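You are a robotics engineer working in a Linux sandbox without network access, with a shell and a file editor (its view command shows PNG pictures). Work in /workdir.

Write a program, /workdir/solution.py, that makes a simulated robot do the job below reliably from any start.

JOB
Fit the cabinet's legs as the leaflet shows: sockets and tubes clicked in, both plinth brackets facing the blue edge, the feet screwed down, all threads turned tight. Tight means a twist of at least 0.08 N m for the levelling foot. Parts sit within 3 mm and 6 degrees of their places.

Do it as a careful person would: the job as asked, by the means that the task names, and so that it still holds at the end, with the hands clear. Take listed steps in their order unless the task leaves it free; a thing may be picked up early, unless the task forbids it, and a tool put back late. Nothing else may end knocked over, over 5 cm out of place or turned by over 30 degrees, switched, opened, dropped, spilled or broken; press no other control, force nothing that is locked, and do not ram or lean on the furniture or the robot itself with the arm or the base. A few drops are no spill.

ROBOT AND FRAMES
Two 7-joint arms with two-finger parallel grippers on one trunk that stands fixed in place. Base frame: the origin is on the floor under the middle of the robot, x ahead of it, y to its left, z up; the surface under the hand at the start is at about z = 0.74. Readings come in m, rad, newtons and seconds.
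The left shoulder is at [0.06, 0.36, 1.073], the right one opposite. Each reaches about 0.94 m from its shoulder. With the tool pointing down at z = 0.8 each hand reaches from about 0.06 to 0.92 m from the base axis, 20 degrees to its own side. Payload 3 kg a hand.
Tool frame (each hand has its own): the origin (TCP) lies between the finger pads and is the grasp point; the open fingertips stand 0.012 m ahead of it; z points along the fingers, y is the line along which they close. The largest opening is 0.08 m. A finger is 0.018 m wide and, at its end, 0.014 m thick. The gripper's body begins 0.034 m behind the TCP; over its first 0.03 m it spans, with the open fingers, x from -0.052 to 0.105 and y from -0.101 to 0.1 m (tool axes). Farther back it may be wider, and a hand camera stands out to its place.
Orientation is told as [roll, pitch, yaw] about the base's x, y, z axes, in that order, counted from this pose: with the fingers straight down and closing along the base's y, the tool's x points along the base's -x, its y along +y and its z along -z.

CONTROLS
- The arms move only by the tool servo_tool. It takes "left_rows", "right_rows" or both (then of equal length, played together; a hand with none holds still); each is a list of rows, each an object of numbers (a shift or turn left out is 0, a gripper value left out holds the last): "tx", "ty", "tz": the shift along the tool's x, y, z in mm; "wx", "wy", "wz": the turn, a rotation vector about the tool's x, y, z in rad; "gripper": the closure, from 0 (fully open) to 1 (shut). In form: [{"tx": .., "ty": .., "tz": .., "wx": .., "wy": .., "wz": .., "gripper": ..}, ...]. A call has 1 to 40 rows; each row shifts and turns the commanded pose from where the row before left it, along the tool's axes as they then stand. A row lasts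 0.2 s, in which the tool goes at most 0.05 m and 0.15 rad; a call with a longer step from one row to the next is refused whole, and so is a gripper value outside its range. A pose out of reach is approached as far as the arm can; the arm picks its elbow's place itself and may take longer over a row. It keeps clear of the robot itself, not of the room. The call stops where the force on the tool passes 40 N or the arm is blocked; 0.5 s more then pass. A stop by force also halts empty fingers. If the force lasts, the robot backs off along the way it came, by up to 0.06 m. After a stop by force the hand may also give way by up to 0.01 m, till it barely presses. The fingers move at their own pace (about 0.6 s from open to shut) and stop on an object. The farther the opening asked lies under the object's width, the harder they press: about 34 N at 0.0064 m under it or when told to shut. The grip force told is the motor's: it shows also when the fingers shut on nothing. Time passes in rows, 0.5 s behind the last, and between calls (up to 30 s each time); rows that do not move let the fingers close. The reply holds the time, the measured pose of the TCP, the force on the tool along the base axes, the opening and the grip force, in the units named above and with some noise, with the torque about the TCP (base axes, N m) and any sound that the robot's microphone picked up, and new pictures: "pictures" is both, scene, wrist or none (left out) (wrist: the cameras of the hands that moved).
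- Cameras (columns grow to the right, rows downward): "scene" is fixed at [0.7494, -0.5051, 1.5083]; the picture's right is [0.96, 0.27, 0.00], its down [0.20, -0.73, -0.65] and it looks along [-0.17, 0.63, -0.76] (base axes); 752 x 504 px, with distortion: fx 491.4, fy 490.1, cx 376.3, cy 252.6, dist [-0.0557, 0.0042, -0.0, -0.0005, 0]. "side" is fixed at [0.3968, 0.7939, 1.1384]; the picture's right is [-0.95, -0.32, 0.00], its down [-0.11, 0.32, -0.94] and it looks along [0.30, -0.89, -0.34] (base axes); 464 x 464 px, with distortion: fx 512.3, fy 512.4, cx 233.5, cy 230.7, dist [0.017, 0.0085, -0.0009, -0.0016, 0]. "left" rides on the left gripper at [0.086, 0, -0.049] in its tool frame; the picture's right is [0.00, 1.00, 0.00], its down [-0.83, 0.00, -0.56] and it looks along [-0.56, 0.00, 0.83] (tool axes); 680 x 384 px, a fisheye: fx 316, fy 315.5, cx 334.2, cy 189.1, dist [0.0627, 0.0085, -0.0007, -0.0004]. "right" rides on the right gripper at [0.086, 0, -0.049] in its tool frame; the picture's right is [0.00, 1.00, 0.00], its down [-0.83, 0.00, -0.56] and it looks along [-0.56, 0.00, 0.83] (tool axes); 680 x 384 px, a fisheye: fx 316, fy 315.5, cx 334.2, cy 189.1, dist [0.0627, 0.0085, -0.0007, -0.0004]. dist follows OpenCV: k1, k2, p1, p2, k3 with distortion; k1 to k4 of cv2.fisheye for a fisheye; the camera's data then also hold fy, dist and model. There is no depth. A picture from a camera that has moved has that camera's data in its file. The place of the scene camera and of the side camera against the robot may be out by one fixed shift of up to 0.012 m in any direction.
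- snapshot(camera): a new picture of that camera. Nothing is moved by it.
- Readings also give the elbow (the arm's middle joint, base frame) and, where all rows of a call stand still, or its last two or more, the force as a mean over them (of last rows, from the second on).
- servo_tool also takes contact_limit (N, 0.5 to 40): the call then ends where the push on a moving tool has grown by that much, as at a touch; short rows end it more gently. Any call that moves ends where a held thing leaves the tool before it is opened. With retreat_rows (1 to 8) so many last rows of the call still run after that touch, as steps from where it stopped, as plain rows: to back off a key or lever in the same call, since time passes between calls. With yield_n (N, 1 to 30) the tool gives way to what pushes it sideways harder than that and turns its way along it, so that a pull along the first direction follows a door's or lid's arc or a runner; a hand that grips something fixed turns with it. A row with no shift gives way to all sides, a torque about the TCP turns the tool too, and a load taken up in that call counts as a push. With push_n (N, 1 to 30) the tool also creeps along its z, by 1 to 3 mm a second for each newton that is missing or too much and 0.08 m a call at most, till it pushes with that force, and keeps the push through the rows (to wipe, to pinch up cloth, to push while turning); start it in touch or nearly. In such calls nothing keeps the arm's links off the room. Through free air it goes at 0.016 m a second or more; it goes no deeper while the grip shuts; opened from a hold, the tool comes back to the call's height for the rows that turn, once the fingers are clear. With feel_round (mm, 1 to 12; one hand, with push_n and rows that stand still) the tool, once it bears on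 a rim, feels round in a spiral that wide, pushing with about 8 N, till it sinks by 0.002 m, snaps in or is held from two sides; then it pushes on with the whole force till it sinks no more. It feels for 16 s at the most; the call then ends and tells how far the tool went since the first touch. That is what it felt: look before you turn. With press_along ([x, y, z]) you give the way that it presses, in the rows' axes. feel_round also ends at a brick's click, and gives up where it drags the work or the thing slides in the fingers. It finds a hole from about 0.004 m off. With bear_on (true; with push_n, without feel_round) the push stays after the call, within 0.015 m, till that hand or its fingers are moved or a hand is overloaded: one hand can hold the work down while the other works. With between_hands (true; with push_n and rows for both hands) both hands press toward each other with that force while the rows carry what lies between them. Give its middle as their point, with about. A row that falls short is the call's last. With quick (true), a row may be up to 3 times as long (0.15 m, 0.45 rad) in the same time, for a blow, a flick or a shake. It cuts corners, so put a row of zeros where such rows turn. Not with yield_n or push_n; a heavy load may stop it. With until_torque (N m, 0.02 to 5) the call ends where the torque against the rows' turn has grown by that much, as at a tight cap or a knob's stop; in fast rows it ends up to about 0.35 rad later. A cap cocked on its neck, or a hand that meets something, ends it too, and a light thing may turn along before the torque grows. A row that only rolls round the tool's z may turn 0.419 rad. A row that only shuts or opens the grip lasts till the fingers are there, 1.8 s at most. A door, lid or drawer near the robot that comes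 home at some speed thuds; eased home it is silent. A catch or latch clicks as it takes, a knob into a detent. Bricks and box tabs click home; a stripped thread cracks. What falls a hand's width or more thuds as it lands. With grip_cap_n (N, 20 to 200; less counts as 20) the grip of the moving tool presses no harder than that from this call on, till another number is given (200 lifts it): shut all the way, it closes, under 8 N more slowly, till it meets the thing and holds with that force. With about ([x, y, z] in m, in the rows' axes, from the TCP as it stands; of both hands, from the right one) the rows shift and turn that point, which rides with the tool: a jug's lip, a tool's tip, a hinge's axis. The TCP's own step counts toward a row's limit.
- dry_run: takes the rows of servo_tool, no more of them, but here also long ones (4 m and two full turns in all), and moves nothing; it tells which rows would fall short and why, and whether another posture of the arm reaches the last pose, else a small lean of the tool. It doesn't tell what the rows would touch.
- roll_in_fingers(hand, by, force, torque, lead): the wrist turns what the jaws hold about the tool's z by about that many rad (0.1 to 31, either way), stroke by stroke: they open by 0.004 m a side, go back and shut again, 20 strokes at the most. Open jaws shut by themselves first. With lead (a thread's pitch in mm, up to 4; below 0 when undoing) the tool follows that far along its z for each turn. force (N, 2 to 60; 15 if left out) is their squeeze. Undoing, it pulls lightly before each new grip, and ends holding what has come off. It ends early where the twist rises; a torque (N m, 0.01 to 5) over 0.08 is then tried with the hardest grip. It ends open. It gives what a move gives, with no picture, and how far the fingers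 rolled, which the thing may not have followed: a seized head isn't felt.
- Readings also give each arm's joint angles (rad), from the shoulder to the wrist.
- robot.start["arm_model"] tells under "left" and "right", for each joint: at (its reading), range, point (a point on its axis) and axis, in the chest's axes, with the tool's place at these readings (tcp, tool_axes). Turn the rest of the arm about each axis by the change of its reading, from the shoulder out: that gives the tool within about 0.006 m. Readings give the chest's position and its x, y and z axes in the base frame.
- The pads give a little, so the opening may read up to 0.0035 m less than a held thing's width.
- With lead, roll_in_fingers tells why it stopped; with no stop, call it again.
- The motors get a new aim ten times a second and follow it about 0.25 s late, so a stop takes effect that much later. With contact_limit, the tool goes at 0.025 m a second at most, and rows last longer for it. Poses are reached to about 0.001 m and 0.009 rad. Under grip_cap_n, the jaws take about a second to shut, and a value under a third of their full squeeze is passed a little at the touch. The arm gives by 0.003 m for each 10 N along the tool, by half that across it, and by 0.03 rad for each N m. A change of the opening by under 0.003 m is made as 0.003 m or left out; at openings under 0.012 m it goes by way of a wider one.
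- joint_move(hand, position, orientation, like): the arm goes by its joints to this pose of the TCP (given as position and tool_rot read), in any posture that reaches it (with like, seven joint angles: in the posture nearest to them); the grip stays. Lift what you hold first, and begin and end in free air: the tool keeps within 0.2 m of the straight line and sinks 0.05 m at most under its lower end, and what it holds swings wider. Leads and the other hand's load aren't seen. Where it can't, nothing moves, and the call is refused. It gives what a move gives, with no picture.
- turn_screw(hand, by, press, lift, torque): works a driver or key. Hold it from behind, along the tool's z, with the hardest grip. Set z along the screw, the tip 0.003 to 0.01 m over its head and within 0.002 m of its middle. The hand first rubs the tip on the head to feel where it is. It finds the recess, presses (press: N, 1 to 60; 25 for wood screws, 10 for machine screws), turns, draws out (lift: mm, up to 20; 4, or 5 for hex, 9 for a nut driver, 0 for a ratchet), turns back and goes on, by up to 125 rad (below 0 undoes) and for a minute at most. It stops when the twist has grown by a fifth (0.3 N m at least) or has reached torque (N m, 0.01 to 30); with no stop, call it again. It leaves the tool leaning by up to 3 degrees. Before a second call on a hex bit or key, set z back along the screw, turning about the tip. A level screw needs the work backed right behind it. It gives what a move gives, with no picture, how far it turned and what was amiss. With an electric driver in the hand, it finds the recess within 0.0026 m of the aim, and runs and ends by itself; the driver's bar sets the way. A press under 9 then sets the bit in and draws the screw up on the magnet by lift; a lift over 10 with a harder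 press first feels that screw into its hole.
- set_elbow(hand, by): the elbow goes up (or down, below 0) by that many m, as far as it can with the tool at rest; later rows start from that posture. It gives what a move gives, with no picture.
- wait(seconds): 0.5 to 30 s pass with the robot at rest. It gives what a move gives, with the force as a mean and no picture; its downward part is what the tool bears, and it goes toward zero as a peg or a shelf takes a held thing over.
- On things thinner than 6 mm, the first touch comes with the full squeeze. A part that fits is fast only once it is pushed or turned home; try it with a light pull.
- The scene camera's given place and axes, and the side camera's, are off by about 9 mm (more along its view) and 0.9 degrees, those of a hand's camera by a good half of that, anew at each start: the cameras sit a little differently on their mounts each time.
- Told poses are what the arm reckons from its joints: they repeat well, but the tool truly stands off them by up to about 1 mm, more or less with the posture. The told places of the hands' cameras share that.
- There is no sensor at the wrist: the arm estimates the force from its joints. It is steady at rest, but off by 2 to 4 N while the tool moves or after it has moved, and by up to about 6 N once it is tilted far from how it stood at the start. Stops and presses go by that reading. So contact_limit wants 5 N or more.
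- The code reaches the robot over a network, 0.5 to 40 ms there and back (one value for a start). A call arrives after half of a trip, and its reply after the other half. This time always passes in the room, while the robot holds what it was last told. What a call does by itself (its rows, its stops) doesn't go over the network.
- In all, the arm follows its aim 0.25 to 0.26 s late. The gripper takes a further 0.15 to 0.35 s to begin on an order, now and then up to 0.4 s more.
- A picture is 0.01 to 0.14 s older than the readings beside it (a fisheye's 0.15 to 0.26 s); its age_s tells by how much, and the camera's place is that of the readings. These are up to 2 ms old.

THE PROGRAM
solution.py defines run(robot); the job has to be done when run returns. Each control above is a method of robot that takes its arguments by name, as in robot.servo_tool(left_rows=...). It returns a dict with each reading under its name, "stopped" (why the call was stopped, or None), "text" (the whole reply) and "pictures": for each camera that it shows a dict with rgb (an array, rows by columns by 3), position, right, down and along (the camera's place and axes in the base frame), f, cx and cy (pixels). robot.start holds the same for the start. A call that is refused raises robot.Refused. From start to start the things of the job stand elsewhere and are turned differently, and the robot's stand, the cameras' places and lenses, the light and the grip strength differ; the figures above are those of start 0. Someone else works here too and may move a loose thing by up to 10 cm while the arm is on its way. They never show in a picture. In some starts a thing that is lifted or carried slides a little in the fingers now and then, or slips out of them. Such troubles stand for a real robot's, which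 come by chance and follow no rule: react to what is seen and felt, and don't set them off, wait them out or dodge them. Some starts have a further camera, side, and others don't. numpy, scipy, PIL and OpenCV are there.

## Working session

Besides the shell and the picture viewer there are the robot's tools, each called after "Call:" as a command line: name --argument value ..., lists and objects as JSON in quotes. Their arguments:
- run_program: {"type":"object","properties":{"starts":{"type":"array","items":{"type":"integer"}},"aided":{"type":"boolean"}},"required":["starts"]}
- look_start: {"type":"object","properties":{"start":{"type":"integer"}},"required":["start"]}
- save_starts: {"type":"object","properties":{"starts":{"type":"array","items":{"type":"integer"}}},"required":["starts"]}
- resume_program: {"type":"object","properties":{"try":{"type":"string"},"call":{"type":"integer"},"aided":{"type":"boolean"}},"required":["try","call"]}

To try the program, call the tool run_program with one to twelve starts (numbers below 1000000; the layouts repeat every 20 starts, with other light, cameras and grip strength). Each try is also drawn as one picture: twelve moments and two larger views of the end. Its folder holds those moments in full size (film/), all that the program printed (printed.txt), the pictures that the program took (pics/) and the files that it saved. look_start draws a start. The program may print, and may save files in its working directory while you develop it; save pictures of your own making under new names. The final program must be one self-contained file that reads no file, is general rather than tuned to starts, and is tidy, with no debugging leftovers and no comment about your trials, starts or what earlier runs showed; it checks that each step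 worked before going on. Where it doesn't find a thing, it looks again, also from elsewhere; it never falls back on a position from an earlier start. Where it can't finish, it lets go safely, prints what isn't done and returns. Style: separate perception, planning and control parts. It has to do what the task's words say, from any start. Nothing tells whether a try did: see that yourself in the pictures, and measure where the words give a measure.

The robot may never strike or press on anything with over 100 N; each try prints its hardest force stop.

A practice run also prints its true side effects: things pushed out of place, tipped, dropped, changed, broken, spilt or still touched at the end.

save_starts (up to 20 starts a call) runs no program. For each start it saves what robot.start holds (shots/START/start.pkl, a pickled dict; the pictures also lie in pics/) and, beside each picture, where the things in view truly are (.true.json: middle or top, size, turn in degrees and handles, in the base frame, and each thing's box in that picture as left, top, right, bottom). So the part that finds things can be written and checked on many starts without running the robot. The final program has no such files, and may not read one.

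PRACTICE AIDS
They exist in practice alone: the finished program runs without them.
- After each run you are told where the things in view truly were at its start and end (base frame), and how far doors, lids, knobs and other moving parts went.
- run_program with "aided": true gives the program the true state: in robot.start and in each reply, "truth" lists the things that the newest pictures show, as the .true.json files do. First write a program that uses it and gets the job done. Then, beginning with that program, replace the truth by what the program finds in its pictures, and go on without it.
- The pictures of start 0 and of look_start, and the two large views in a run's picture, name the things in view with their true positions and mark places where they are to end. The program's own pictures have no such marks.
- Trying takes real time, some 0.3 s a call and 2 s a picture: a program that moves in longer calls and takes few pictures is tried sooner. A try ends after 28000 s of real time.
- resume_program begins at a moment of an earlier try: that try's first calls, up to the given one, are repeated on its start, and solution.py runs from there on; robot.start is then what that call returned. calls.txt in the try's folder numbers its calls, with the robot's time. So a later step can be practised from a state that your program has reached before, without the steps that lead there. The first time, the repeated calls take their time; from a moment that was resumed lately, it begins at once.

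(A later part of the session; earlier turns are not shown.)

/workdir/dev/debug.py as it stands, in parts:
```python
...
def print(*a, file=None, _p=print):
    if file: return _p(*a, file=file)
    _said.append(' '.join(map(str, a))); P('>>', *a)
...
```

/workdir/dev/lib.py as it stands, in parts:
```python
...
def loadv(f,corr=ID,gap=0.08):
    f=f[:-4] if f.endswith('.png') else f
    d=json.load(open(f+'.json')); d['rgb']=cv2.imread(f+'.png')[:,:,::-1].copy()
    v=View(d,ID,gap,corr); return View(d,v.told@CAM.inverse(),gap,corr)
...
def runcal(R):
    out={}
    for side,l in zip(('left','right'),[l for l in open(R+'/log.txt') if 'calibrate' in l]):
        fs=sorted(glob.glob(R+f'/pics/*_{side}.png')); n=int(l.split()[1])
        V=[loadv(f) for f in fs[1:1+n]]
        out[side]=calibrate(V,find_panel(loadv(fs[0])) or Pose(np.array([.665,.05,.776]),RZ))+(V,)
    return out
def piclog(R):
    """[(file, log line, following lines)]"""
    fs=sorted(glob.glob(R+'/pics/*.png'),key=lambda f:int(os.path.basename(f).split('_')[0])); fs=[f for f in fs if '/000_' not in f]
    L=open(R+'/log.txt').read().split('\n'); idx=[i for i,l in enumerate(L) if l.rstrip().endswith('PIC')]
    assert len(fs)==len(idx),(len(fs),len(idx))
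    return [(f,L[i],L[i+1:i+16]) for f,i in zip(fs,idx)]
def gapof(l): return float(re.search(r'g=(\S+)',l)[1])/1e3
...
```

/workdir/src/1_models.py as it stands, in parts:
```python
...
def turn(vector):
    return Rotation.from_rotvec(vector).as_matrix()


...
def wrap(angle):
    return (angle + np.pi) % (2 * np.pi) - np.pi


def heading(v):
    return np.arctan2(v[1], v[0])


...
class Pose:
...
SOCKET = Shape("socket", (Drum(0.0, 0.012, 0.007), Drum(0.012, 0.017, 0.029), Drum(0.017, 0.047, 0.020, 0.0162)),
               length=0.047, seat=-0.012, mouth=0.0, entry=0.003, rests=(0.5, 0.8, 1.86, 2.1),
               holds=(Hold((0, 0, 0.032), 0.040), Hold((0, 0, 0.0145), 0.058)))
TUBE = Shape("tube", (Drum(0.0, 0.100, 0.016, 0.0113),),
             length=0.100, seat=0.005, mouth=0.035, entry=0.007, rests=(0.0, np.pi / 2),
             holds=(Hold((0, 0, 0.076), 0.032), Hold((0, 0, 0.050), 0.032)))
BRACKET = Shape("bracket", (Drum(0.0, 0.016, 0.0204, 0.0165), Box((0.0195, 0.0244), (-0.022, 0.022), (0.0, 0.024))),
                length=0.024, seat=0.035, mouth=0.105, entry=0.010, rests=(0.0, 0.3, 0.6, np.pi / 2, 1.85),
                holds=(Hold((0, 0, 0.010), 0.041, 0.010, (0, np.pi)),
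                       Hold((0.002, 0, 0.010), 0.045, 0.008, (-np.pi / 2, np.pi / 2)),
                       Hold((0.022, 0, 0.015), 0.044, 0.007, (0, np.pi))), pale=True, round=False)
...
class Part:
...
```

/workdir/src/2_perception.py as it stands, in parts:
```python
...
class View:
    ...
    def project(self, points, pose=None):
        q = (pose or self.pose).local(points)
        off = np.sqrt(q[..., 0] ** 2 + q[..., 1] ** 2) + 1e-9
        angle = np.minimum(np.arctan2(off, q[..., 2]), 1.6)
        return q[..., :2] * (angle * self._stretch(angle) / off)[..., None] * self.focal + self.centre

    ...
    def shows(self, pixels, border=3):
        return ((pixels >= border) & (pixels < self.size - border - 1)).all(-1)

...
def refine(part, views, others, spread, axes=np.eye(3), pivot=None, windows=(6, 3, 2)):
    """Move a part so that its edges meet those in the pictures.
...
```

```bash
cd /workdir; awk 'NR>350' runs/015_start6/log.txt | grep -v "sight_entered" | awk '/FAULT drop foot/{on=1} on' | cut -c1-210 | head -70; ls runs/015_start6
```

```text
## FAULT drop foot 4
 827.5 r lead_in<bring          p=[ 541.6 -252.1 1010.2] r=[-0.2  0.   5.9] F=[-0.2  0.3  0.8] g=64.1 q=[0.1 0.  0.9 0.1] thud  
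 829.0 r lead_in<bring          p=[ 541.6 -252.2 1010.2] r=[-0.2  0.   5.9] F=[-0.3  0.5  0.7] g=0.0 q=[0.1 0.  0.9 0.1]   
## truth [([0.755, 0.15, 0.885], 0, -83.0), ([0.755, -0.05, 0.885], 0, -63.0), ([0.54, -0.253, 0.796], 0, -74.0), ([0.63, -0.253, 0.796], 0, -90.0)]
!! SETBACK bring the part slipped out of the fingers
>> foot on leg 1: the part slipped out of the fingers
 830.3 r set_gap<recover        p=[ 541.6 -252.2 1010.2] r=[-0.2  0.   5.9] F=[-0.2  0.4  0.7] g=45.4 q=[0.1 0.  0.9 0.1]   
 832.7 r creep<recover          p=[ 541.6 -252.1 1050.3] r=[-0.2  0.   5.8] F=[ 0.8 -0.2 -0.5] g=45.4 q=[0.1 0.  1.  0.1]   
 834.6 r move<look_round        p=[ 571.6 -249.3 1017.6] r=[ 0.2 21.   6.3] F=[-0.3 -1.3  2.6] g=80.1 q=[0.1 0.  1.4 0.1]   PIC
 838.4 r move<look_round        p=[ 519.2 -340.1 1003.3] r=[ 0.3 -7.4 75.1] F=[-0.6 -1.   1.3] g=80.1 q=[-0.   0.2  0.8 -1.4]   PIC
 843.1 r move<look_round        p=[ 499.3 -172.9 1003.5] r=[ -0.2  -7.5 -62.4] F=[ 1.   0.2 -0.9] g=80.1 q=[ 0.5 -0.1  0.9  1.6]   PIC
     recheck foot d=[-0.1 -0.3  0.4] rot=[0. 0. 0.] sup=0.96 true-fit [ 1.4  1.  -0. ] tilt 0 yaw -90.0
  find_parts  3 {'foot': 1} [ 538.9 -253.4  775.1] 2.7s
     found foot [ 538.9 -253.6  758.1] tilt 0 true-fit [ 1.1  0.6 -0.1] tilt 0 yaw -74.0
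  find_parts fallen 3 {} [ 538.9 -253.4  775.1] 0.0s
  plan fitting_plans 1.7s ('right', array([ 538.9, -253.6,  758.1]), 'tilt 0 lean 0 skew 0 w 56')
 850.0 r move<approach          p=[ 542.4 -251.9  887. ] r=[ 0.2 -0.3 16.5] F=[0.4 0.  0. ] g=80.1 q=[ 0.2 -0.1  0.6 -0. ]   PIC
     sight_part foot d=[-0.2  0.1  0. ] rot=[ 0.  0. -0.] sup=0.80 true-fit [ 1.3  0.5 -0.1] tilt 0 yaw -74.0
 850.9 r settle_at<approach     p=[ 540.8 -252.   872.7] r=[-0.1  0.1 16.4] F=[-0.4  0.9  1. ] g=80.1 q=[ 0.2 -0.1  0.5 -0. ]   
 851.9 r settle_at<approach     p=[ 541.8 -252.4  872.6] r=[-0.1  0.1 16.4] F=[-0.1  0.3  0.8] g=80.1 q=[ 0.2 -0.1  0.5 -0. ]   
 854.4 r creep<approach         p=[ 541.4 -252.7  827.6] r=[ 0.  -0.3 16.4] F=[-0.1  0.1  1.5] g=80.1 q=[ 0.2 -0.1  0.4  0. ]   
 856.0 r close_on<pick          p=[ 541.4 -252.8  827.7] r=[ 0.  -0.3 16.4] F=[-0.3  0.   1.9] g=56.0 q=[ 0.2 -0.1  0.4  0. ]   
 859.3 r move<carry             p=[ 576.2  -48.9 1009.6] r=[ 0.2 -0.2 14.9] F=[ 1.7  1.2 -0.4] g=56.0 q=[ 0.4 -0.1  1.   0.4]   PIC
     sight_hold foot d=[ 0.6  0.1 -0.7] rot=[-0.  -0.6  0.4] sup=0.78 true-fit [1.3 0.3 0.7] tilt 0 yaw -76.0 0.7s
     sight_leg tube d=[ 1.  -0.8  0. ] rot=[0. 0. 0.] sup=1.00 [574.2 -50.9 780.1]
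 861.6 r settle_at<lead_in      p=[576.7 -50.7 953.5] r=[-0.3 -0.2 15. ] F=[0.2 0.3 1. ] g=56.0 q=[ 0.4 -0.2  0.9  0.4]   
 880.3 r feel_in<lead_in        p=[576.  -50.1 927.8] r=[ 0.  -0.7 13.6] F=[ 4.9 -8.6  9. ] g=56.0 q=[ 0.3 -0.2  0.8  0.4]   
 881.8 r set_gap<let_go         p=[576.  -50.2 927.7] r=[ 0.  -0.7 13.6] F=[ 2.1 -0.3 -0.7] g=78.1 q=[ 0.3 -0.2  0.8  0.4]   
 883.4 r let_go<lead_in         p=[572.5 -47.2 982.8] r=[ 0.4 -0.2 13.6] F=[ 0.8 -0.4  0.8] g=78.1 q=[ 0.4 -0.1  0.9  0.4]   PIC
     entered foot over seat [-0.9  0.3 11.7] yaw 28.7 true-fit [0.7 0.6 1. ] tilt 0 yaw -77.0
  plan working_plans 0.2s ('right', array([573.3, -50.6, 858. ]), 'tilt 0 lean 0 skew 0 w 56')
 885.2 r move<approach          p=[575.8 -49.7 988. ] r=[-0.1 -0.3 13.6] F=[ 0.2 -0.5  1.3] g=78.1 q=[ 0.4 -0.1  0.9  0.4]   PIC
     sight_part foot d=[-0.  -0.1  0. ] rot=[ 0.   0.  -0.9] sup=0.92 true-fit [0.7 0.7 1. ] tilt 0 yaw -77.0
 886.4 r settle_at<approach     p=[575.6 -49.2 972.5] r=[-0.3  0.1 13.2] F=[ 0.8 -0.8  2.1] g=78.1 q=[ 0.4 -0.1  0.9  0.4]   
 888.9 r creep<approach         p=[575.8 -49.3 927.3] r=[ 0.1 -0.1 12.4] F=[1.  1.1 0.6] g=78.1 q=[ 0.3 -0.2  0.8  0.4]   
 953.0 r screw<screw_down       p=[575.2 -50.1 917.5] r=[  0.3  -0.9 -68.6] F=[0.6 0.5 1.1] g=71.1 q=[-0.  -0.   0.8  1.8]   
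 978.7 r screw<screw_down       p=[575.2 -50.1 916.8] r=[ 0.1  0.5 64.9] F=[0.8 0.5 0.5] g=71.1 q=[ 0.3 -0.2  0.8 -0.5]  the twist at the wrist rose to the torque asked for 
 991.5 r screw<screw_down       p=[575.2 -50.3 916.8] r=[ 0.   0.3 60.9] F=[1.  0.4 1.4] g=70.6 q=[ 0.3 -0.2  0.8 -0.4]  the twist at the wrist rose to the torque asked for 
 992.4 r set_gap<screw_down     p=[575.2 -50.3 916.8] r=[ 0.   0.3 60.9] F=[1.1 0.4 1.4] g=79.5 q=[ 0.3 -0.2  0.8 -0.4]   
 993.9 r screw_down<fit         p=[575.4 -50.1 977.3] r=[ 0.   0.3 60.9] F=[0.3 0.8 0.4] g=79.5 q=[ 0.3 -0.1  0.9 -0.4]   PIC
     entered foot over seat [-1.5 -0.2  0.2] yaw 27.8 true-fit [2.3 1.1 0.5] tilt 0 yaw -73.0
== fit foot leg 1 True calls 309 t 993.9
  plan fitting_plans 0.3s ('right', array([ 628.6, -254. ,  758. ]), 'tilt 0 lean 0 skew 0 w 56')
 997.6 r move<approach          p=[ 631.5 -253.   887.3] r=[ 0.  -0.1  4.2] F=[ 0.  -0.2  1.9] g=79.5 q=[ 0.1 -0.1  0.7  0.2]   PIC
     sight_part foot d=[-0.3  0.2  0. ] rot=[ 0.   0.  -0.3] sup=0.99 true-fit [ 1.7  0.8 -0. ] tilt 0 yaw -90.0
 998.5 r settle_at<approach     p=[ 630.5 -252.3  872.3] r=[-0.2  0.3  3.7] F=[0.1 0.7 0.4] g=79.5 q=[ 0.1 -0.1  0.7  0.2]   
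 999.5 r settle_at<approach     p=[ 631.  -253.   872.9] r=[ 0.  -0.2  3.7] F=[0.8 1.3 0.8] g=79.5 q=[ 0.1 -0.1  0.6  0.2]   
1002.2 r creep<approach         p=[ 631.1 -252.4  828.1] r=[ 0.  -0.1  4.2] F=[0.4 2.1 1.4] g=79.5 q=[ 0.1 -0.1  0.6  0.2]   
1003.8 r close_on<pick          p=[ 631.3 -252.5  828.1] r=[0.4 0.  4.2] F=[1.2 1.2 0.9] g=55.2 q=[ 0.1 -0.1  0.6  0.2]   
1008.2 r move<carry             p=[ 577.9  150.6 1008. ] r=[ 0.3 -0.1 15.2] F=[0.8 1.4 0.3] g=55.2 q=[ 0.3 -0.2  1.2  0.6]   PIC
     sight_hold foot d=[ 1.  -0.4  0.3] rot=[-0.4 -1.3 -3.3] sup=0.69 true-fit [ 1.8  1.  -0.2] tilt 2 yaw -79.0 0.6s
     sight_leg tube d=[-1.2  1.3  0. ] rot=[0. 0. 0.] sup=1.00 [574.2 149.6 780.1]
1010.4 r settle_at<lead_in      p=[578.1 150.8 954. ] r=[ 0.9  1.4 15.2] F=[ 1.   0.  -0.7] g=55.2 q=[ 0.3 -0.2  1.1  0.6]   
1029.1 r feel_in<lead_in        p=[576.1 149.5 928.4] r=[ 2.   1.5 14.2] F=[ 1.2  1.  11.1] g=55.2 q=[ 0.3 -0.2  1.   0.6]   
1030.6 r set_gap<let_go         p=[576.1 149.5 928.3] r=[ 2.   1.5 14.2] F=[0.7 1.1 2.5] g=78.1 q=[ 0.3 -0.2  1.   0.6]   
1032.2 r let_go<lead_in         p=[577.6 147.5 983.1] r=[ 1.9  1.8 14.2] F=[0.5 1.  0.6] g=78.1 q=[ 0.3 -0.2  1.2  0.6]   PIC
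     entered foot over seat [-1.3 -0.2 12.1] yaw 25.7 true-fit [1.1 0.6 0.6] tilt 0 yaw -81.0
  plan working_plans 0.2s ('right', array([572.9, 149.4, 858.4]), 'tilt 0 lean 0 skew 0 w 56')
1034.2 r move<approach          p=[575.9 150.1 987.9] r=[ 0.1  0.  20.4] F=[-0.1  0.8  1.5] g=78.1 q=[ 0.3 -0.2  1.2  0.5]   PIC
     sight_part foot d=[ 0.3 -0.   0. ] rot=[ 0.  -0.  -0.4] sup=1.00 true-fit [0.8 0.6 0.6] tilt 0 yaw -81.0
1035.2 r settle_at<approach     p=[575.6 150.8 973.7] r=[ 0.1  0.  19.9] F=[ 1.2 -0.6  0.6] g=78.1 q=[ 0.3 -0.2  1.1  0.5]   
1037.9 r creep<approach         p=[575.7 150.9 927.2] r=[ 0.1  0.  19.9] F=[-0.3 -0.5  1.5] g=78.1 q=[ 0.3 -0.2  1.   0.5]   
1103.2 r screw<screw_down       p=[575.  150.5 917.2] r=[  0.    0.1 -60.6] F=[0.3 1.1 0.8] g=70.0 q=[-0.1  0.1  1.   1.8]   
1128.3 r screw<screw_down       p=[575.7 149.5 916.5] r=[ 0.2  0.6 77.2] F=[0.7 1.4 1.2] g=69.7 q=[ 0.3 -0.3  1.  -0.4]  the twist at the wrist rose to the torque asked for 
1141.0 r screw<screw_down       p=[575.8 149.9 916.4] r=[ 0.   0.2 67.5] F=[ 0.5 -0.1 -0.1] g=70.3 q=[ 0.3 -0.2  1.  -0.3]  the twist at the wrist rose to the torque asked for 
1141.9 r set_gap<screw_down     p=[575.9 149.9 916.4] r=[ 0.   0.2 67.5] F=[ 0.4 -0.1 -0.1] g=80.1 q=[ 0.3 -0.2  1.  -0.3]   
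1143.4 r screw_down<fit         p=[575.9 149.5 976.7] r=[ 0.   0.2 67.5] F=[0.2 1.7 0.8] g=80.1 q=[ 0.3 -0.2  1.1 -0.3]   PIC
     entered foot over seat [-0.6 -0.3  0.1] yaw 25.2 true-fit [1.4 1.7 0.6] tilt 0 yaw -77.0
== fit foot leg 2 True calls 329 t 1143.4
1148.6 r park<leave             p=[ 441.1 -478.  1073.5] r=[-0.1  0.   0. ] F=[1.  0.9 0.9] g=80.1 q=[-0.2 -0.1  1.1 -0.2]   
calls.txt
film
film.png
log.txt
pics
printed.txt
solution.py
```

```bash
cd /workdir; awk '/FAULT drop socket/{on=1} on' runs/015_start9/log.txt | cut -c1-200 | head -50
```

```text
## FAULT drop socket 2
 107.3 r lead_in<bring          p=[562.6 231.1 870.5] r=[-0.2  0.1 42. ] F=[-0.9 -0.7 -0.1] g=47.9 q=[ 0.6 -0.6  1.2  0.4]   
 108.4 r lead_in<bring          p=[563.1 230.7 870.5] r=[-0.3  0.1 42. ] F=[-0.6 -0.8  0. ] g=0.0 q=[ 0.6 -0.6  1.2  0.4]   
## truth [([0.54, 0.264, 0.783], 0, -91.0), ([0.63, 0.263, 0.783], 0, -90.0), ([0.54, 0.353, 0.783], 0, -90.0), ([0.63, 0.353, 0.783], 0, -90.0)]
!! SETBACK bring the part slipped out of the fingers
>> socket on leg 3: the part slipped out of the fingers
 109.6 r set_gap<recover        p=[563.1 230.7 870.5] r=[-0.2  0.1 42. ] F=[-0.7 -0.8  0. ] g=45.4 q=[ 0.6 -0.6  1.2  0.4]   
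 112.0 r creep<recover          p=[562.6 231.  910.4] r=[-0.3  0.1 42. ] F=[ 0.4 -0.2 -0.9] g=45.4 q=[ 0.6 -0.5  1.2  0.3]   
 118.2 r park<make_way          p=[ 443.8 -482.3 1069.9] r=[0.5 0.  0.3] F=[ 1.1 -1.2 -0.6] g=79.9 q=[ 0.2  0.1  1.1 -0.4]   
 121.4 l move<look_round        p=[ 591.8  228.2 1017. ] r=[-0.1 21.3 -7.2] F=[ 2.7 -0.6  0.4] g=79.9 q=[ 1.1 -0.3  1.5  0.4]   PIC
 125.3 l move<look_round        p=[ 519.9  154.  1003. ] r=[-0.1 -7.4 61.7] F=[ 0.5 -0.2  0.9] g=79.9 q=[1.2 0.  0.9 1.5]   PIC
 130.3 l move<look_round        p=[ 538.5  317.2 1003.4] r=[  0.   -7.2 -75.9] F=[-0.1  0.5  0.7] g=79.9 q=[ 0.5  0.3  0.8 -1.4]   PIC
     recheck socket d=[ 0.3 -0.1  0.7] rot=[ 0.   0.  -0.5] sup=0.99 true-fit [ 0.7 -0.4 -1.1] tilt 0 yaw -90.0
     recheck socket d=[ 0.4 -0.1  0.7] rot=[ 0.   0.  -0.7] sup=0.97 true-fit [ 0.7 -0.6 -1.2] tilt 0 yaw -90.0
     recheck socket d=[0.4 0.1 0.4] rot=[ 0.   0.  -0.6] sup=0.86 true-fit [ 0.6 -0.7 -0.9] tilt 0 yaw -90.0
     recheck tube d=[0.3 0.3 0.5] rot=[ 0.   0.  -5.8] sup=0.92 true-fit [ 0.6 -0.9 -0.5] tilt 0 yaw -90.0
     recheck tube d=[0.3 0.  0.4] rot=[ 0.   0.  -1.1] sup=0.88 true-fit [ 0.7 -0.8 -0.5] tilt 0 yaw -90.0
  find_parts  3 {'socket': 1} [560.9 232.2 775.8] 3.1s
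     found socket [539.5 264.6 760.5] tilt 0 true-fit [ 0.5 -0.6 -1. ] tilt 0 yaw -91.0
  find_parts fallen 3 {} [560.9 232.2 775.8] 0.0s
 137.5 l park<make_way          p=[ 439.9  480.8 1072.7] r=[ 0.1 -0.3  0. ] F=[ 0.  -1.2  1.2] g=79.9 q=[ 0.5  0.3  1.1 -0.5]   
  plan fitting_plans 4.3s ('right', array([539.5, 264.6, 760.5]), 'tilt 0 lean 0 skew 0 w 40')
 142.4 r move<approach          p=[ 541.5  250.9 1066. ] r=[-0.1  0.2 58.5] F=[ 0.1 -1.8  0.1] g=61.9 q=[ 0.6 -0.6  1.7 -0. ]   PIC
!! SETBACK bring the right arm fell short of its goal
>> socket on leg 3: the right arm fell short of its goal
 143.5 r set_gap<recover        p=[ 541.8  250.6 1066.1] r=[-0.2  0.2 58.5] F=[ 0.4 -1.8  0.4] g=77.0 q=[ 0.6 -0.6  1.7 -0. ]   
 144.6 r creep<recover          p=[ 540.2  248.1 1076.1] r=[-0.3  0.1 58.5] F=[ 1.4 -1.2 -1.9] g=77.0 q=[ 0.6 -0.5  1.7 -0. ]   
 150.1 r park<make_way          p=[ 440.8 -481.8 1072.3] r=[ 0.1  0.3 -0.4] F=[ 1.3 -0.4  0.8] g=79.9 q=[ 0.   0.   1.1 -0.3]   
 153.1 l move<look_round        p=[ 570.6  247.6 1018.3] r=[-0.3 21.4 -6.4] F=[ 0.6 -1.  -0.3] g=79.9 q=[ 0.9 -0.2  1.4  0.2]   PIC
 156.9 l move<look_round        p=[ 499.1  173.9 1003. ] r=[ 0.  -7.5 62.3] F=[-0.1 -0.5  0.2] g=79.9 q=[1.  0.1 0.9 1.4]   PIC
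 161.9 l move<look_round        p=[ 515.8  337.2 1003.3] r=[ -0.3  -7.4 -74.8] F=[ 0.9 -0.1 -1.2] g=79.9 q=[ 0.3  0.2  0.8 -1.5]   PIC
     recheck socket d=[-0.   0.2 -0.2] rot=[ 0.  0. -0.] sup=0.98 true-fit [ 0.7 -0.6 -0.8] tilt 0 yaw -90.0
     recheck socket d=[ 0.1  0.2 -0.2] rot=[0. 0. 0.] sup=0.93 true-fit [ 0.6 -0.8 -0.9] tilt 0 yaw -90.0
     recheck socket d=[ 0.2  0.1 -0.5] rot=[0. 0. 0.] sup=0.86 true-fit [ 0.4 -0.8 -0.3] tilt 0 yaw -90.0
     recheck tube d=[ 0.4  0.1 -0.4] rot=[0.  0.  1.5] sup=0.93 true-fit [ 0.2 -1.  -0.1] tilt 0 yaw -90.0
     recheck socket d=[ 0.1  0.  -0.5] rot=[ 0.  0. -0.] sup=0.93 true-fit [ 0.4 -0.6 -0.5] tilt 0 yaw -91.0
  find_parts  3 {} [539.3 252.4 775.8] 0.0s
  find_parts fallen 3 {} [539.3 252.4 775.8] 0.0s
 166.0 l park<make_way          p=[ 440.3  480.4 1072.6] r=[-0.3 -0.4 -0.1] F=[ 0.6 -1.7 -0.4] g=79.9 q=[ 0.3  0.2  1.1 -0.5]   
  plan fitting_plans 2.6s ('right', array([539.6, 264.6, 760. ]), 'tilt 0 lean 0 skew 0 w 40')
 170.8 r move<approach          p=[ 537.1  253.3 1070.8] r=[ 0.   0.  58.7] F=[-0.5 -0.7  0.7] g=61.9 q=[ 0.5 -0.4  1.7 -0. ]   PIC
!! SETBACK bring the right arm fell short of its goal
>> socket on leg 3: the right arm fell short of its goal
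 172.0 r set_gap<recover        p=[ 536.7  253.7 1071. ] r=[ 0.   0.  58.7] F=[ 0.1 -1.1  0.2] g=77.0 q=[ 0.5 -0.4  1.7 -0. ]   
 172.9 r creep<recover          p=[ 536.3  252.6 1074.9] r=[ 0.   0.  58.7] F=[ 1.2 -0.4  0. ] g=77.0 q=[ 0.5 -0.4  1.7 -0. ]   
 178.3 r park<make_way          p=[ 444.5 -482.2 1074. ] r=[ 0.  -0.2  0.4] F=[-0.1 -1.3  0.7] g=79.9 q=[ 0.2  0.1  1.1 -0.4]   
 181.3 l move<look_round        p=[ 565.7  249.9 1015.6] r=[ 0.5 21.2 -6. ] F=[ 2.1 -0.5 -0.8] g=79.9 q=[ 0.7 -0.1  1.4  0.2]   PIC
 185.1 l move<look_round        p=[ 495.2  176.8 1003.8] r=[ 0.1 -7.2 62.3] F=[ 1.2 -0.3  0.3] g=79.9 q=[0.8 0.  0.9 1.5]   PIC
 189.9 l move<look_round        p=[ 510.9  339.9 1002.9] r=[  0.3  -7.4 -74.8] F=[ 0.4 -1.7  0.2] g=79.9 q=[ 0.1  0.2  0.8 -1.4]   PIC
     recheck socket d=[-0.1 -0.1 -0.1] rot=[0.  0.  0.1] sup=1.00 true-fit [ 0.8 -0.5 -0.7] tilt 0 yaw -90.0
```

```bash
cd /workdir; ls runs/015_start6/pics | tail -12; ls runs/015_start6/film; cat runs/015_start6/printed.txt | tail -5; tail -3 runs/015_start6/calls.txt | cut -c1-300
```

```text
352_right.json
352_right.png
354_right.json
354_right.png
360_right.json
360_right.png
364_right.json
364_right.png
366_right.json
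366_right.png
374_right.json
374_right.png
00_0s.png
01_26s.png
02_94s.png
03_126s.png
04_168s.png
05_214s.png
06_308s.png
07_405s.png
08_488s.png
09_663s.png
10_953s.png
11_1149s.png
3 setbacks; All four legs are fitted.
328 1141.9 s servo_tool
329 1143.4 s servo_tool
330 1148.6 s servo_tool
```

```bash
cd /workdir/dev; cat > t13.py <<'E'
from lib import *
R='/workdir/runs/015_start6'
cal=runcal(R); L=piclog(R)
for f,l,nx in L:
    t=float(l.split()[0])
    if t<495: continue
    side='left' if 'left' in f else 'right'
    v=loadv(f,cal[side][0],gapof(l)); 
    out=[]
    for y in (-.05,.15):
        base=np.array([.575,y,.776])+cal[side][1].p-np.array([.665,.05,.776])
        tube=Part(TUBE,Pose(base+.005*Z)); so=Part(SOCKET,Pose(base-.012*Z))
        if not v.shows(v.project(base+.04*Z),20): out.append(None); continue
        fits=[refine(Part(BRACKET,Pose(base+.035*Z,turn((np.pi+a)*Z))),[v],[tube,so],(.002,.002,.001,0,0,.1),windows=(6,3,2)) for a in (0,-.2,.2)]
        p,s=max(fits,key=lambda f:f[1]); out.append((round(np.degrees(wrap(heading(p.R[:,0])-np.pi)),1),round(s,2)))
    print(os.path.basename(f),l[:60],out)
E
python3 t13.py
```

```text
Traceback (most recent call last):
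  File "/workdir/dev/t13.py", line 3, in <module>
    cal=runcal(R); L=piclog(R)
                     ~~~~~~^^^
  File "/workdir/dev/lib.py", line 46, in piclog
    assert len(fs)==len(idx),(len(fs),len(idx))
           ^^^^^^^^^^^^^^^^^
AssertionError: (85, 82)
```

```bash
cd /workdir/dev; sed -i "s#fs=\[f for f in fs if '/000_' not in f\]#fs=[f for f in fs if '/000_' not in f and 'scene' not in f]#" lib.py; python3 t13.py
```

```text
246_right.png  500.1 r run_down<lead_in       p=[575.7 -50.5 848.5] r=[-0. [(np.float64(1.0), 0.15), None]
249_right.png  504.0 r let_go<lead_in         p=[576.6 -51.  908.7] r=[-0. [(np.float64(0.2), 0.62), (np.float64(-1.6), 0.32)]
252_left.png  513.2 l move<approach          p=[789.7 307.1 836.9] r=[ 0. [None, None]
257_left.png  522.1 l move<carry             p=[576.8 148.7 964.7] r=[ 0. [(np.float64(0.2), 0.76), (np.float64(-7.9), 0.45)]
265_left.png  552.9 l run_down<lead_in       p=[575.5 148.7 846.5] r=[ 0. [None, (np.float64(2.3), 0.11)]
268_left.png  556.7 l let_go<lead_in         p=[574.2 147.9 906.1] r=[-0. [(np.float64(0.7), 0.86), (np.float64(-0.6), 0.66)]
270_left.png  560.4 l move<approach          p=[ 538.5 -163.7  887.8] r=[ [(np.float64(0.2), 0.76), None]
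275_left.png  570.8 l move<carry             p=[ 756.7  148.1 1009.7] r=[ [(np.float64(2.1), 0.8), None]
280_left.png  583.5 l let_go<lead_in         p=[754.2 150.1 988.3] r=[ -0 [(np.float64(1.5), 0.83), None]
282_left.png  585.1 l move<approach          p=[755.7 148.9 988.9] r=[  0 [(np.float64(1.2), 0.79), None]
290_left.png  678.3 l screw_down<fit         p=[753.5 148.1 979. ] r=[  - [(np.float64(0.0), 0.0), (np.float64(0.1), 0.82)]
293_right.png  688.8 r move<approach          p=[ 631.8 -162.7  886.5] r=[ [None, None]
297_right.png  697.3 r move<carry             p=[ 758.4  -50.1 1009.9] r=[ [None, None]
302_right.png  705.7 r let_go<lead_in         p=[763.9 -49.5 994.5] r=[-0. [None, None]
304_right.png  707.5 r move<approach          p=[756.3 -50.  988.7] r=[ 0. [None, None]
313_right.png  815.9 r screw_down<fit         p=[754.9 -51.1 977.4] r=[-0. [None, (np.float64(0.6), 0.9)]
315_right.png  819.6 r move<approach          p=[ 542.1 -252.3  886.9] r=[ [(np.float64(-13.4), 0.82), None]
326_right.png  834.6 r move<look_round        p=[ 571.6 -249.3 1017.6] r=[ [(np.float64(-11.5), 0.66), (np.float64(-0.5), 0.88)]
328_right.png  838.4 r move<look_round        p=[ 519.2 -340.1 1003.3] r=[ [(np.float64(-12.3), 0.66), (np.float64(0.5), 0.8)]
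330_right.png  843.1 r move<look_round        p=[ 499.3 -172.9 1003.5] r=[ [None, None]
332_right.png  850.0 r move<approach          p=[ 542.4 -251.9  887. ] r=[ [(np.float64(-13.2), 0.81), None]
337_right.png  859.3 r move<carry             p=[ 576.2  -48.9 1009.6] r=[ [(np.float64(-14.0), 0.66), (np.float64(0.2), 0.8)]
342_right.png  883.4 r let_go<lead_in         p=[572.5 -47.2 982.8] r=[ 0. [(np.float64(-13.9), 0.68), (np.float64(0.1), 0.8)]
344_right.png  885.2 r move<approach          p=[575.8 -49.7 988. ] r=[-0. [(np.float64(-13.7), 0.66), (np.float64(0.5), 0.79)]
352_right.png  993.9 r screw_down<fit         p=[575.4 -50.1 977.3] r=[ 0. [(np.float64(-14.3), 0.63), (np.float64(0.9), 0.91)]
354_right.png  997.6 r move<approach          p=[ 631.5 -253.   887.3] r=[ [None, None]
360_right.png 1008.2 r move<carry             p=[ 577.9  150.6 1008. ] r=[ [(np.float64(-12.9), 0.68), (np.float64(1.1), 0.74)]
364_right.png 1032.2 r let_go<lead_in         p=[577.6 147.5 983.1] r=[ 1. [(np.float64(-12.7), 0.7), (np.float64(-0.0), 0.73)]
366_right.png 1034.2 r move<approach          p=[575.9 150.1 987.9] r=[ 0. [(np.float64(-12.7), 0.71), (np.float64(0.3), 0.76)]
374_right.png 1143.4 r screw_down<fit         p=[575.9 149.5 976.7] r=[ 0. [None, (np.float64(0.2), 0.7)]
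```

```bash
cd /workdir; awk '$1+0>584 && $1+0<821 || (on && /^ +(plan|sight|entered)/ && !/sight_entered/) {print; on=($1+0>0)?($1+0<819):on} $1+0>584&&$1+0<819{on=1}' runs/015_start6/log.txt | cut -c1-200 | head -60
```

```text
 585.1 l move<approach          p=[755.7 148.9 988.9] r=[  0.1   0.2 -40.4] F=[0.5 0.  0.5] g=77.8 q=[ 0.7 -0.5  1.2 -0.2]   PIC
     sight_part foot d=[-0.1  0.3  0. ] rot=[-0.   0.  -0.9] sup=0.96 true-fit [ 0.4  1.1 -0. ] tilt 0 yaw -86.0
 586.1 l settle_at<approach     p=[753.9 148.9 973.6] r=[  0.   -0.3 -40.9] F=[-0.3 -2.6  0.6] g=77.8 q=[ 0.7 -0.5  1.2 -0.2]   
 587.0 l settle_at<approach     p=[755.  149.3 973.9] r=[  0.   -0.3 -41.4] F=[ 0.  -1.6  0.5] g=77.8 q=[ 0.7 -0.5  1.2 -0.2]   
 589.5 l creep<approach         p=[754.2 148.3 929.5] r=[  0.1   0.2 -41.4] F=[-1.6 -1.   2.5] g=77.8 q=[ 0.7 -0.5  1.1 -0.2]   
 663.0 l screw<screw_down       p=[753.4 149.3 919.2] r=[  -1.2    0.1 -163.3] F=[-1.  -1.7  1.6] g=69.7 q=[ 0.5 -0.4  1.1 -2.3]  the twist at the wrist rose to the torque asked for 
 675.8 l screw<screw_down       p=[753.8 149.2 919.2] r=[  -0.9    0.4 -170.4] F=[-0.2 -2.7  2.8] g=69.2 q=[ 0.6 -0.5  1.1 -2.4]  the twist at the wrist rose to the torque asked for 
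 676.8 l set_gap<screw_down     p=[753.8 149.2 919.2] r=[  -0.9    0.4 -170.4] F=[-0.2 -2.7  2.8] g=80.1 q=[ 0.6 -0.5  1.1 -2.4]   
 678.3 l screw_down<fit         p=[753.5 148.1 979. ] r=[  -0.9    0.4 -170.4] F=[ 0.5 -2.3 -0.3] g=80.1 q=[ 0.6 -0.4  1.2 -2.5]   PIC
     entered foot over seat [-0.   1.6  0.8] yaw 87.8 true-fit [-0.4  1.8 -0.1] tilt 0 yaw -83.0
 684.6 l park<make_way          p=[ 441.3  480.9 1075. ] r=[ 0.3  0.1 -0.2] F=[0.4 0.2 0.3] g=80.1 q=[ 0.3  0.2  1.1 -0.4]   
  plan fitting_plans 4.5s ('right', array([ 629. , -164. ,  757.7]), 'tilt 0 lean 0 skew 0 w 56')
 688.8 r move<approach          p=[ 631.8 -162.7  886.5] r=[ -0.1  -0.2 -23.3] F=[ 0.1  0.  -0.6] g=80.1 q=[-0.   0.   0.7  0.7]   PIC
     sight_part foot d=[-0.2 -0.1  0. ] rot=[ 0.   0.  -0.4] sup=0.91 true-fit [1.1 1.1 0.3] tilt 0 yaw -90.0
 689.8 r settle_at<approach     p=[ 631.7 -162.7  872.5] r=[  0.2   0.2 -23.3] F=[ 0.1 -0.2  1.8] g=80.1 q=[-0.   0.   0.7  0.7]   
 692.5 r creep<approach         p=[ 631.6 -162.9  827.4] r=[ -0.1  -0.1 -23.8] F=[-0.3  0.5  1.7] g=80.1 q=[-0.   0.   0.6  0.7]   
 694.1 r close_on<pick          p=[ 631.6 -163.   827.4] r=[ -0.1  -0.1 -23.8] F=[-0.2  0.5  1.6] g=56.0 q=[-0.   0.   0.6  0.7]   
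 697.3 r move<carry             p=[ 758.4  -50.1 1009.9] r=[-0.2 -0.3 -0.5] F=[-1.4  0.3  0.2] g=56.0 q=[ 0.  -0.   1.3  0.4]   PIC
     sight_hold foot d=[-0.3  0.9  2.6] rot=[ 0.2 -3.6  2.2] sup=0.77 true-fit [ 3.9  0.6 -1.7] tilt 0 yaw -67.0 0.6s
     sight_leg tube d=[-0.6  0.3  0. ] rot=[0. 0. 0.] sup=1.00 [754.4 -50.9 780.1]
 699.4 r settle_at<lead_in      p=[761.3 -50.7 950.4] r=[-0.3  3.6 -0.4] F=[ 0.9 -0.1  0.3] g=56.0 q=[ 0.1 -0.   1.3  0.4]   
 702.2 r feel_in<lead_in        p=[760.1 -50.5 932.7] r=[-0.3  3.5 -0.1] F=[-3.3 -0.1 -1.6] g=56.0 q=[ 0.1 -0.   1.3  0.4]  stopped in row 3 (right hand): it sank and bears again, or is held from two 
 704.2 r set_gap<let_go         p=[760.1 -50.5 932.7] r=[-0.3  3.5 -0.1] F=[-0.3 -0.5  1.3] g=78.1 q=[ 0.1 -0.   1.3  0.4]   
 705.7 r let_go<lead_in         p=[763.9 -49.5 994.5] r=[-0.5  3.9 -0.1] F=[ 1.5  0.  -0.3] g=78.1 q=[ 0.1 -0.   1.5  0.4]   PIC
     entered foot over seat [-0.9 -0.1 12.6] yaw 122.4 true-fit [2.5 1.  0.1] tilt 0 yaw -64.0
  plan working_plans 0.2s ('right', array([753.5, -51. , 858.9]), 'tilt 0 lean 0 skew 0 w 56')
 707.5 r move<approach          p=[756.3 -50.  988.7] r=[ 0.3  0.  -1.4] F=[0.9 0.9 1.1] g=78.1 q=[ 0.  -0.   1.3  0.5]   PIC
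     sight_part foot d=[0.3 0.1 0. ] rot=[-0.  -0.  -0.1] sup=0.97 true-fit [2.2 0.8 0.1] tilt 0 yaw -64.0
 708.7 r settle_at<approach     p=[756.6 -50.6 973.5] r=[-0.1 -0.2 -2. ] F=[1.2 0.5 1.2] g=78.1 q=[ 0.  -0.   1.2  0.5]   
 709.6 r settle_at<approach     p=[756.7 -49.8 973.4] r=[ 0.   0.2 -1.6] F=[-0.1  0.8  0.3] g=78.1 q=[ 0.  -0.   1.2  0.5]   
 712.1 r creep<approach         p=[756.9 -49.8 927.7] r=[ 0.   0.2 -1.6] F=[0.9 1.7 0.6] g=78.1 q=[ 0.  -0.   1.1  0.5]   
 776.4 r screw<screw_down       p=[755.3 -50.8 918.7] r=[  0.7   0.4 -81.7] F=[0.4 1.6 0.3] g=70.8 q=[-0.2  0.2  1.1  1.8]   
 800.9 r screw<screw_down       p=[755.8 -50.4 917.4] r=[-0.4 -0.4 55.8] F=[1.3 0.1 0.6] g=70.0 q=[ 0.2 -0.2  1.1 -0.5]  the twist at the wrist rose to the torque asked for 
 813.5 r screw<screw_down       p=[755.6 -50.7 917.4] r=[-0.1 -0.3 48. ] F=[1.  1.4 0.2] g=70.3 q=[ 0.2 -0.1  1.1 -0.4]  the twist at the wrist rose to the torque asked for 
 814.4 r set_gap<screw_down     p=[755.6 -50.6 917.3] r=[-0.1 -0.3 48. ] F=[0.9 1.3 0.2] g=80.1 q=[ 0.2 -0.1  1.1 -0.4]   
 815.9 r screw_down<fit         p=[754.9 -51.1 977.4] r=[-0.1 -0.3 48. ] F=[ 0.8  0.4 -0.9] g=80.1 q=[ 0.2 -0.1  1.2 -0.4]   PIC
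     entered foot over seat [-1.6 -0.6  0.5] yaw 122.4 true-fit [2.2 1.5 0.2] tilt 0 yaw -63.0
  plan fitting_plans 0.4s ('right', array([ 539. , -253.5,  757.7]), 'tilt 0 lean 0 skew 0 w 56')
 819.6 r move<approach          p=[ 542.1 -252.3  886.9] r=[-0.1  0.1  9.9] F=[1.7 1.  1.2] g=80.1 q=[ 0.1 -0.   0.6  0.1]   PIC
 820.6 r settle_at<approach     p=[ 541.  -252.5  872.8] r=[ 0.  -0.2  6.3] F=[0.3 0.3 0.7] g=80.1 q=[ 0.1 -0.   0.5  0.1]   
```

```bash
cd /workdir; python3 -c "
import cv2,numpy as np,glob
fs=['runs/015_start6/film/09_663s.png','runs/015_start6/film/10_953s.png']+sorted(glob.glob('runs/015_start6/pics/*scene.png'))[-1:]
for f in fs: print(f,cv2.imread(f).shape)
"; cat runs/015_start6/pics/000_scene.json | head -c 600
```

```text
runs/015_start6/film/09_663s.png (400, 640, 3)
runs/015_start6/film/10_953s.png (400, 640, 3)
runs/015_start6/pics/322_scene.png (504, 752, 3)
{"position": [1.1447, 0.3507, 1.4977], "right": [-0.5029, 0.8644, 0.0], "down": [0.6248, 0.3635, -0.691], "along": [-0.5972, -0.3475, -0.7229], "f": 546.7, "cx": 376.3, "cy": 252.6, "fy": 545.3, "dist": [-0.0557, 0.0042, -0.0, -0.0005, 0], "model": "radial", "age_s": 0.041}
```

View /workdir/runs/015_start6/film/09_663s.png

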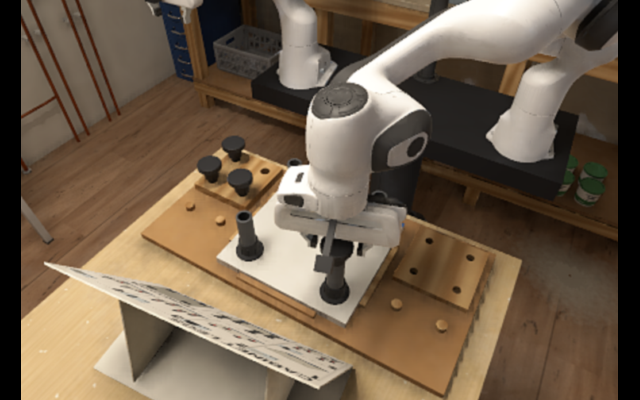

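```bash
cd /workdir/dev; cat > t13.py <<'E'
from lib import *
R='/workdir/runs/'+sys.argv[1]
cal=runcal(R); L=piclog(R)
t0=[float(l.split()[-1]) for l in open(R+'/log.txt') if l.startswith('== fit bracket')][0]
for f,l,nx in L:
    t=float(l.split()[0])
    if t<t0-1: continue
    side='left' if 'left' in f else 'right'
    v=loadv(f,cal[side][0],gapof(l)); 
    out=[]
    for y in (-.05,.15):
        base=np.array([.575,y,.776])+cal[side][1].p-np.array([.665,.05,.776])
        tube=Part(TUBE,Pose(base+.005*Z)); so=Part(SOCKET,Pose(base-.012*Z))
        if not v.shows(v.project(base+.04*Z),20): out.append('     '); continue
        fits=[refine(Part(BRACKET,Pose(base+.035*Z,turn((np.pi+a)*Z))),[v],[tube,so],(.002,.002,.001,0,0,.1),windows=(6,3,2)) for a in (0,-.2,.2)]
        p,s=max(fits,key=lambda f:f[1]); out.append('%5.1f'%np.degrees(wrap(heading(p.R[:,0])-np.pi)) if s>.55 else '     ')
    if ''.join(out).strip(): print(l[:20],*out,end=' |')
print()
E
python3 t13.py 015_start9; python3 t13.py 015_start1;python3 t13.py 015_start7; grep -E "entered bracket|sight_hold bracket" ../runs/015_start9/log.txt | grep -v sight_entered
```

```text
 701.1 r let_go<lead  -4.1       | 711.9 l move<approa  -3.8       | 721.5 l move<carry   -4.1       | 745.3 l let_go<lead  -3.9       | 747.2 l move<approa  -4.5       | 849.6 r move<approa  -4.7       | 860.4 r move<carry   -4.6       | 884.4 r let_go<lead  -4.2       | 886.3 r move<approa  -4.4       | 997.0 r screw_down<  -4.3       |
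 483.6 r let_go<lead  -1.1       | 503.7 l move<carry   -0.9       | 515.4 l let_go<lead  -0.5   0.5 | 519.1 l move<approa  -0.7       | 530.7 l move<carry   -0.6       | 555.8 l let_go<lead   1.7       | 557.7 l move<approa   2.0       | 654.1 l screw_down<   0.0  -0.7 | 665.0 r move<approa  -0.3       | 673.4 r move<carry          2.3 | 682.5 r let_go<lead        -1.3 | 684.2 r move<approa        -1.2 | 794.7 r screw_down<  -1.8       | 798.9 r move<approa  -1.4       | 807.9 r move<carry   -1.0   0.4 | 817.1 r let_go<lead  -0.5   0.2 | 818.6 r move<approa  -0.2   0.4 | 930.5 r screw_down<  -1.5   0.9 | 944.0 r move<carry   -0.9   0.4 | 955.3 r let_go<lead  -0.7   0.5 | 956.8 r move<approa  -1.3   0.1 |1067.7 r screw_down<        -0.6 |
 557.7 r let_go<lead  -0.2       | 575.9 l move<carry   -0.4       | 606.1 l let_go<lead  -0.1   0.1 | 609.9 l move<approa  -0.4       | 619.5 l move<carry   -0.8       | 645.1 l let_go<lead   2.3       | 647.0 l move<approa   2.3       | 742.9 l screw_down<   0.0  -0.6 | 753.1 r move<approa  -0.3       | 764.1 r move<carry          1.1 | 788.0 r let_go<lead         0.8 | 789.8 r move<approa         2.2 | 901.0 r screw_down<   0.2   0.9 | 914.3 r move<carry   -0.2   0.1 | 922.9 r let_go<lead  -0.3   0.3 | 924.6 r move<approa  -1.0   0.3 |1033.1 r screw_down<  -1.8   0.2 |1036.4 r move<approa  -1.7       |1046.2 r move<carry   -0.8  -0.0 |1071.0 r let_go<lead  -0.5   0.6 |1072.8 r move<approa  -0.6   0.4 |1182.0 r screw_down<        -0.7 |
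     sight_hold bracket d=[ 1.2 -0.8 -0.4] rot=[-0.1 -1.6 -0.3] sup=0.60 true-fit [-2.7 -0.4  0.3] tilt 0 yaw -90.0 0.6s
     sight_hold bracket d=[0.4 0.4 0.2] rot=[ 0.  -1.2 -0.3] sup=0.72 true-fit [-2.5 -0.6  0.4] tilt 0 yaw -90.0 0.5s
     entered bracket over seat [ 0.5 -0.3  1.4] yaw -3.1 true-fit [-1.2  0.2 -1.2] tilt 0 yaw -94.0
```

```bash
cd /workdir; awk '$2>580 && $2<825' runs/015_start6/calls.txt | tr '\n' ';'; cat > solution.py <<'E'
def run(robot):
    for cam in ("scene", "left", "right"):
        r = robot.snapshot(camera=cam)
        print(cam, [(t["centre"], t.get("yaw"), t.get("tilt")) for t in r.get("truth", []) if "bracket" in t["name"]])
    raise SystemExit
E
```

```text
241 580.8 s servo_tool;242 582.0 s servo_tool;243 583.5 s servo_tool;244 583.8 s dry_run;245 585.1 s servo_tool;246 586.1 s servo_tool;247 587.0 s servo_tool;248 589.5 s servo_tool;249 663.0 s roll_in_fingers;250 675.8 s roll_in_fingers;251 676.8 s servo_tool;252 678.3 s servo_tool;253 684.6 s servo_tool;254 684.7 s dry_run;255 688.8 s servo_tool;256 689.8 s servo_tool;257 692.5 s servo_tool;258 694.1 s servo_tool;259 697.3 s servo_tool;260 699.4 s servo_tool;261 702.2 s servo_tool;262 704.2 s servo_tool;263 705.7 s servo_tool;264 706.0 s dry_run;265 707.5 s servo_tool;266 708.7 s servo_tool;267 709.6 s servo_tool;268 712.1 s servo_tool;269 776.4 s roll_in_fingers;270 800.9 s roll_in_fingers;271 813.5 s roll_in_fingers;272 814.4 s servo_tool;273 815.9 s servo_tool;274 816.3 s dry_run;275 819.6 s servo_tool;276 820.6 s servo_tool;277 823.3 s servo_tool;
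```

Call:
resume_program --try "runs/015_start6" --call 259 --aided true

```text
start 6: the program ran to its end; ended at 697 s after 3 calls; force stops 1, the hardest at 40 N; side effects: legs foot1 is still touched; picture: runs/016_start6/film.png
truly, at the start (base frame, m): plinth bracket middle [0.788, 0.308, 0.77], turned -90.0 degrees; plinth bracket middle [0.788, -0.208, 0.77], turned -90.0 degrees; leg socket middle [0.54, 0.263, 0.783], turned -90.0 degrees; leg socket middle [0.63, 0.263, 0.783], turned -90.0 degrees; leg socket middle [0.54, 0.353, 0.783], turned -90.0 degrees; leg socket middle [0.63, 0.353, 0.783], turned -90.0 degrees; leg tube middle [0.715, 0.263, 0.808], turned -90.0 degrees; leg tube middle [0.715, 0.353, 0.808], turned -90.0 degrees; leg tube middle [0.715, -0.163, 0.808], turned -90.0 degrees; leg tube middle [0.715, -0.253, 0.808], turned -90.0 degrees; levelling foot middle [0.54, -0.163, 0.796], turned -90.0 degrees; levelling foot middle [0.63, -0.163, 0.796], turned -90.0 degrees; levelling foot middle [0.54, -0.253, 0.796], turned -90.0 degrees; levelling foot middle [0.63, -0.253, 0.796], turned -90.0 degrees; cabinet floor panel middle [0.665, 0.05, 0.767], turned -90.0 degrees; cabinet legs board middle [0.66, 0.05, 0.76], turned -90.0 degrees
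truly, at the end (base frame, m): plinth bracket middle [0.572, 0.15, 0.823], turned -90.0 degrees; plinth bracket middle [0.573, -0.049, 0.823], turned -103.0 degrees; leg socket middle [0.755, -0.05, 0.788], turned -103.0 degrees; leg socket middle [0.574, -0.05, 0.788], turned -138.0 degrees; leg socket middle [0.575, 0.15, 0.788], turned -93.0 degrees; leg socket middle [0.755, 0.15, 0.788], turned -95.0 degrees; leg tube middle [0.755, 0.15, 0.831], turned -95.0 degrees; leg tube middle [0.575, 0.15, 0.831], turned -89.0 degrees; leg tube middle [0.754, -0.05, 0.831], turned -83.0 degrees; leg tube middle [0.574, -0.05, 0.831], turned -86.0 degrees; levelling foot middle [0.755, 0.15, 0.885], turned -83.0 degrees; levelling foot middle [0.757, -0.05, 0.979], turned -67.0 degrees; levelling foot middle [0.54, -0.253, 0.796], turned -90.0 degrees; levelling foot middle [0.63, -0.253, 0.796], turned -90.0 degrees; cabinet floor panel middle [0.665, 0.05, 0.767], turned -90.0 degrees; cabinet legs board middle [0.66, 0.05, 0.76], turned -90.0 degrees
scene [([0.572, 0.15, 0.823], -90.0, 0), ([0.573, -0.049, 0.823], -103.0, 0)]
left [([0.572, 0.15, 0.823], -90.0, 0), ([0.573, -0.049, 0.823], -103.0, 0)]
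right [([0.572, 0.15, 0.823], -90.0, 0), ([0.573, -0.049, 0.823], -103.0, 0)]
```

Call:
resume_program --try "runs/015_start6" --call 253 --aided true

```text
start 6: the program ran to its end; ended at 685 s after 3 calls; force stops 1, the hardest at 40 N; side effects: none; picture: runs/017_start6/film.png
truly, at the start (base frame, m): plinth bracket middle [0.788, 0.308, 0.77], turned -90.0 degrees; plinth bracket middle [0.788, -0.208, 0.77], turned -90.0 degrees; leg socket middle [0.54, 0.263, 0.783], turned -90.0 degrees; leg socket middle [0.63, 0.263, 0.783], turned -90.0 degrees; leg socket middle [0.54, 0.353, 0.783], turned -90.0 degrees; leg socket middle [0.63, 0.353, 0.783], turned -90.0 degrees; leg tube middle [0.715, 0.263, 0.808], turned -90.0 degrees; leg tube middle [0.715, 0.353, 0.808], turned -90.0 degrees; leg tube middle [0.715, -0.163, 0.808], turned -90.0 degrees; leg tube middle [0.715, -0.253, 0.808], turned -90.0 degrees; levelling foot middle [0.54, -0.163, 0.796], turned -90.0 degrees; levelling foot middle [0.63, -0.163, 0.796], turned -90.0 degrees; levelling foot middle [0.54, -0.253, 0.796], turned -90.0 degrees; levelling foot middle [0.63, -0.253, 0.796], turned -90.0 degrees; cabinet floor panel middle [0.665, 0.05, 0.767], turned -90.0 degrees; cabinet legs board middle [0.66, 0.05, 0.76], turned -90.0 degrees
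truly, at the end (base frame, m): plinth bracket middle [0.572, 0.15, 0.823], turned -90.0 degrees; plinth bracket middle [0.573, -0.049, 0.823], turned -103.0 degrees; leg socket middle [0.755, -0.05, 0.788], turned -103.0 degrees; leg socket middle [0.574, -0.05, 0.788], turned -138.0 degrees; leg socket middle [0.575, 0.15, 0.788], turned -93.0 degrees; leg socket middle [0.755, 0.15, 0.788], turned -95.0 degrees; leg tube middle [0.755, 0.15, 0.831], turned -95.0 degrees; leg tube middle [0.575, 0.15, 0.831], turned -89.0 degrees; leg tube middle [0.754, -0.05, 0.831], turned -83.0 degrees; leg tube middle [0.574, -0.05, 0.831], turned -86.0 degrees; levelling foot middle [0.755, 0.15, 0.885], turned -83.0 degrees; levelling foot middle [0.63, -0.163, 0.796], turned -90.0 degrees; levelling foot middle [0.54, -0.253, 0.796], turned -90.0 degrees; levelling foot middle [0.63, -0.253, 0.796], turned -90.0 degrees
scene [([0.572, 0.15, 0.823], -90.0, 0), ([0.573, -0.049, 0.823], -103.0, 0)]
left [([0.572, 0.15, 0.823], -90.0, 0), ([0.573, -0.049, 0.823], -103.0, 0)]
right [([0.572, 0.15, 0.823], -90.0, 0), ([0.573, -0.049, 0.823], -103.0, 0)]
```

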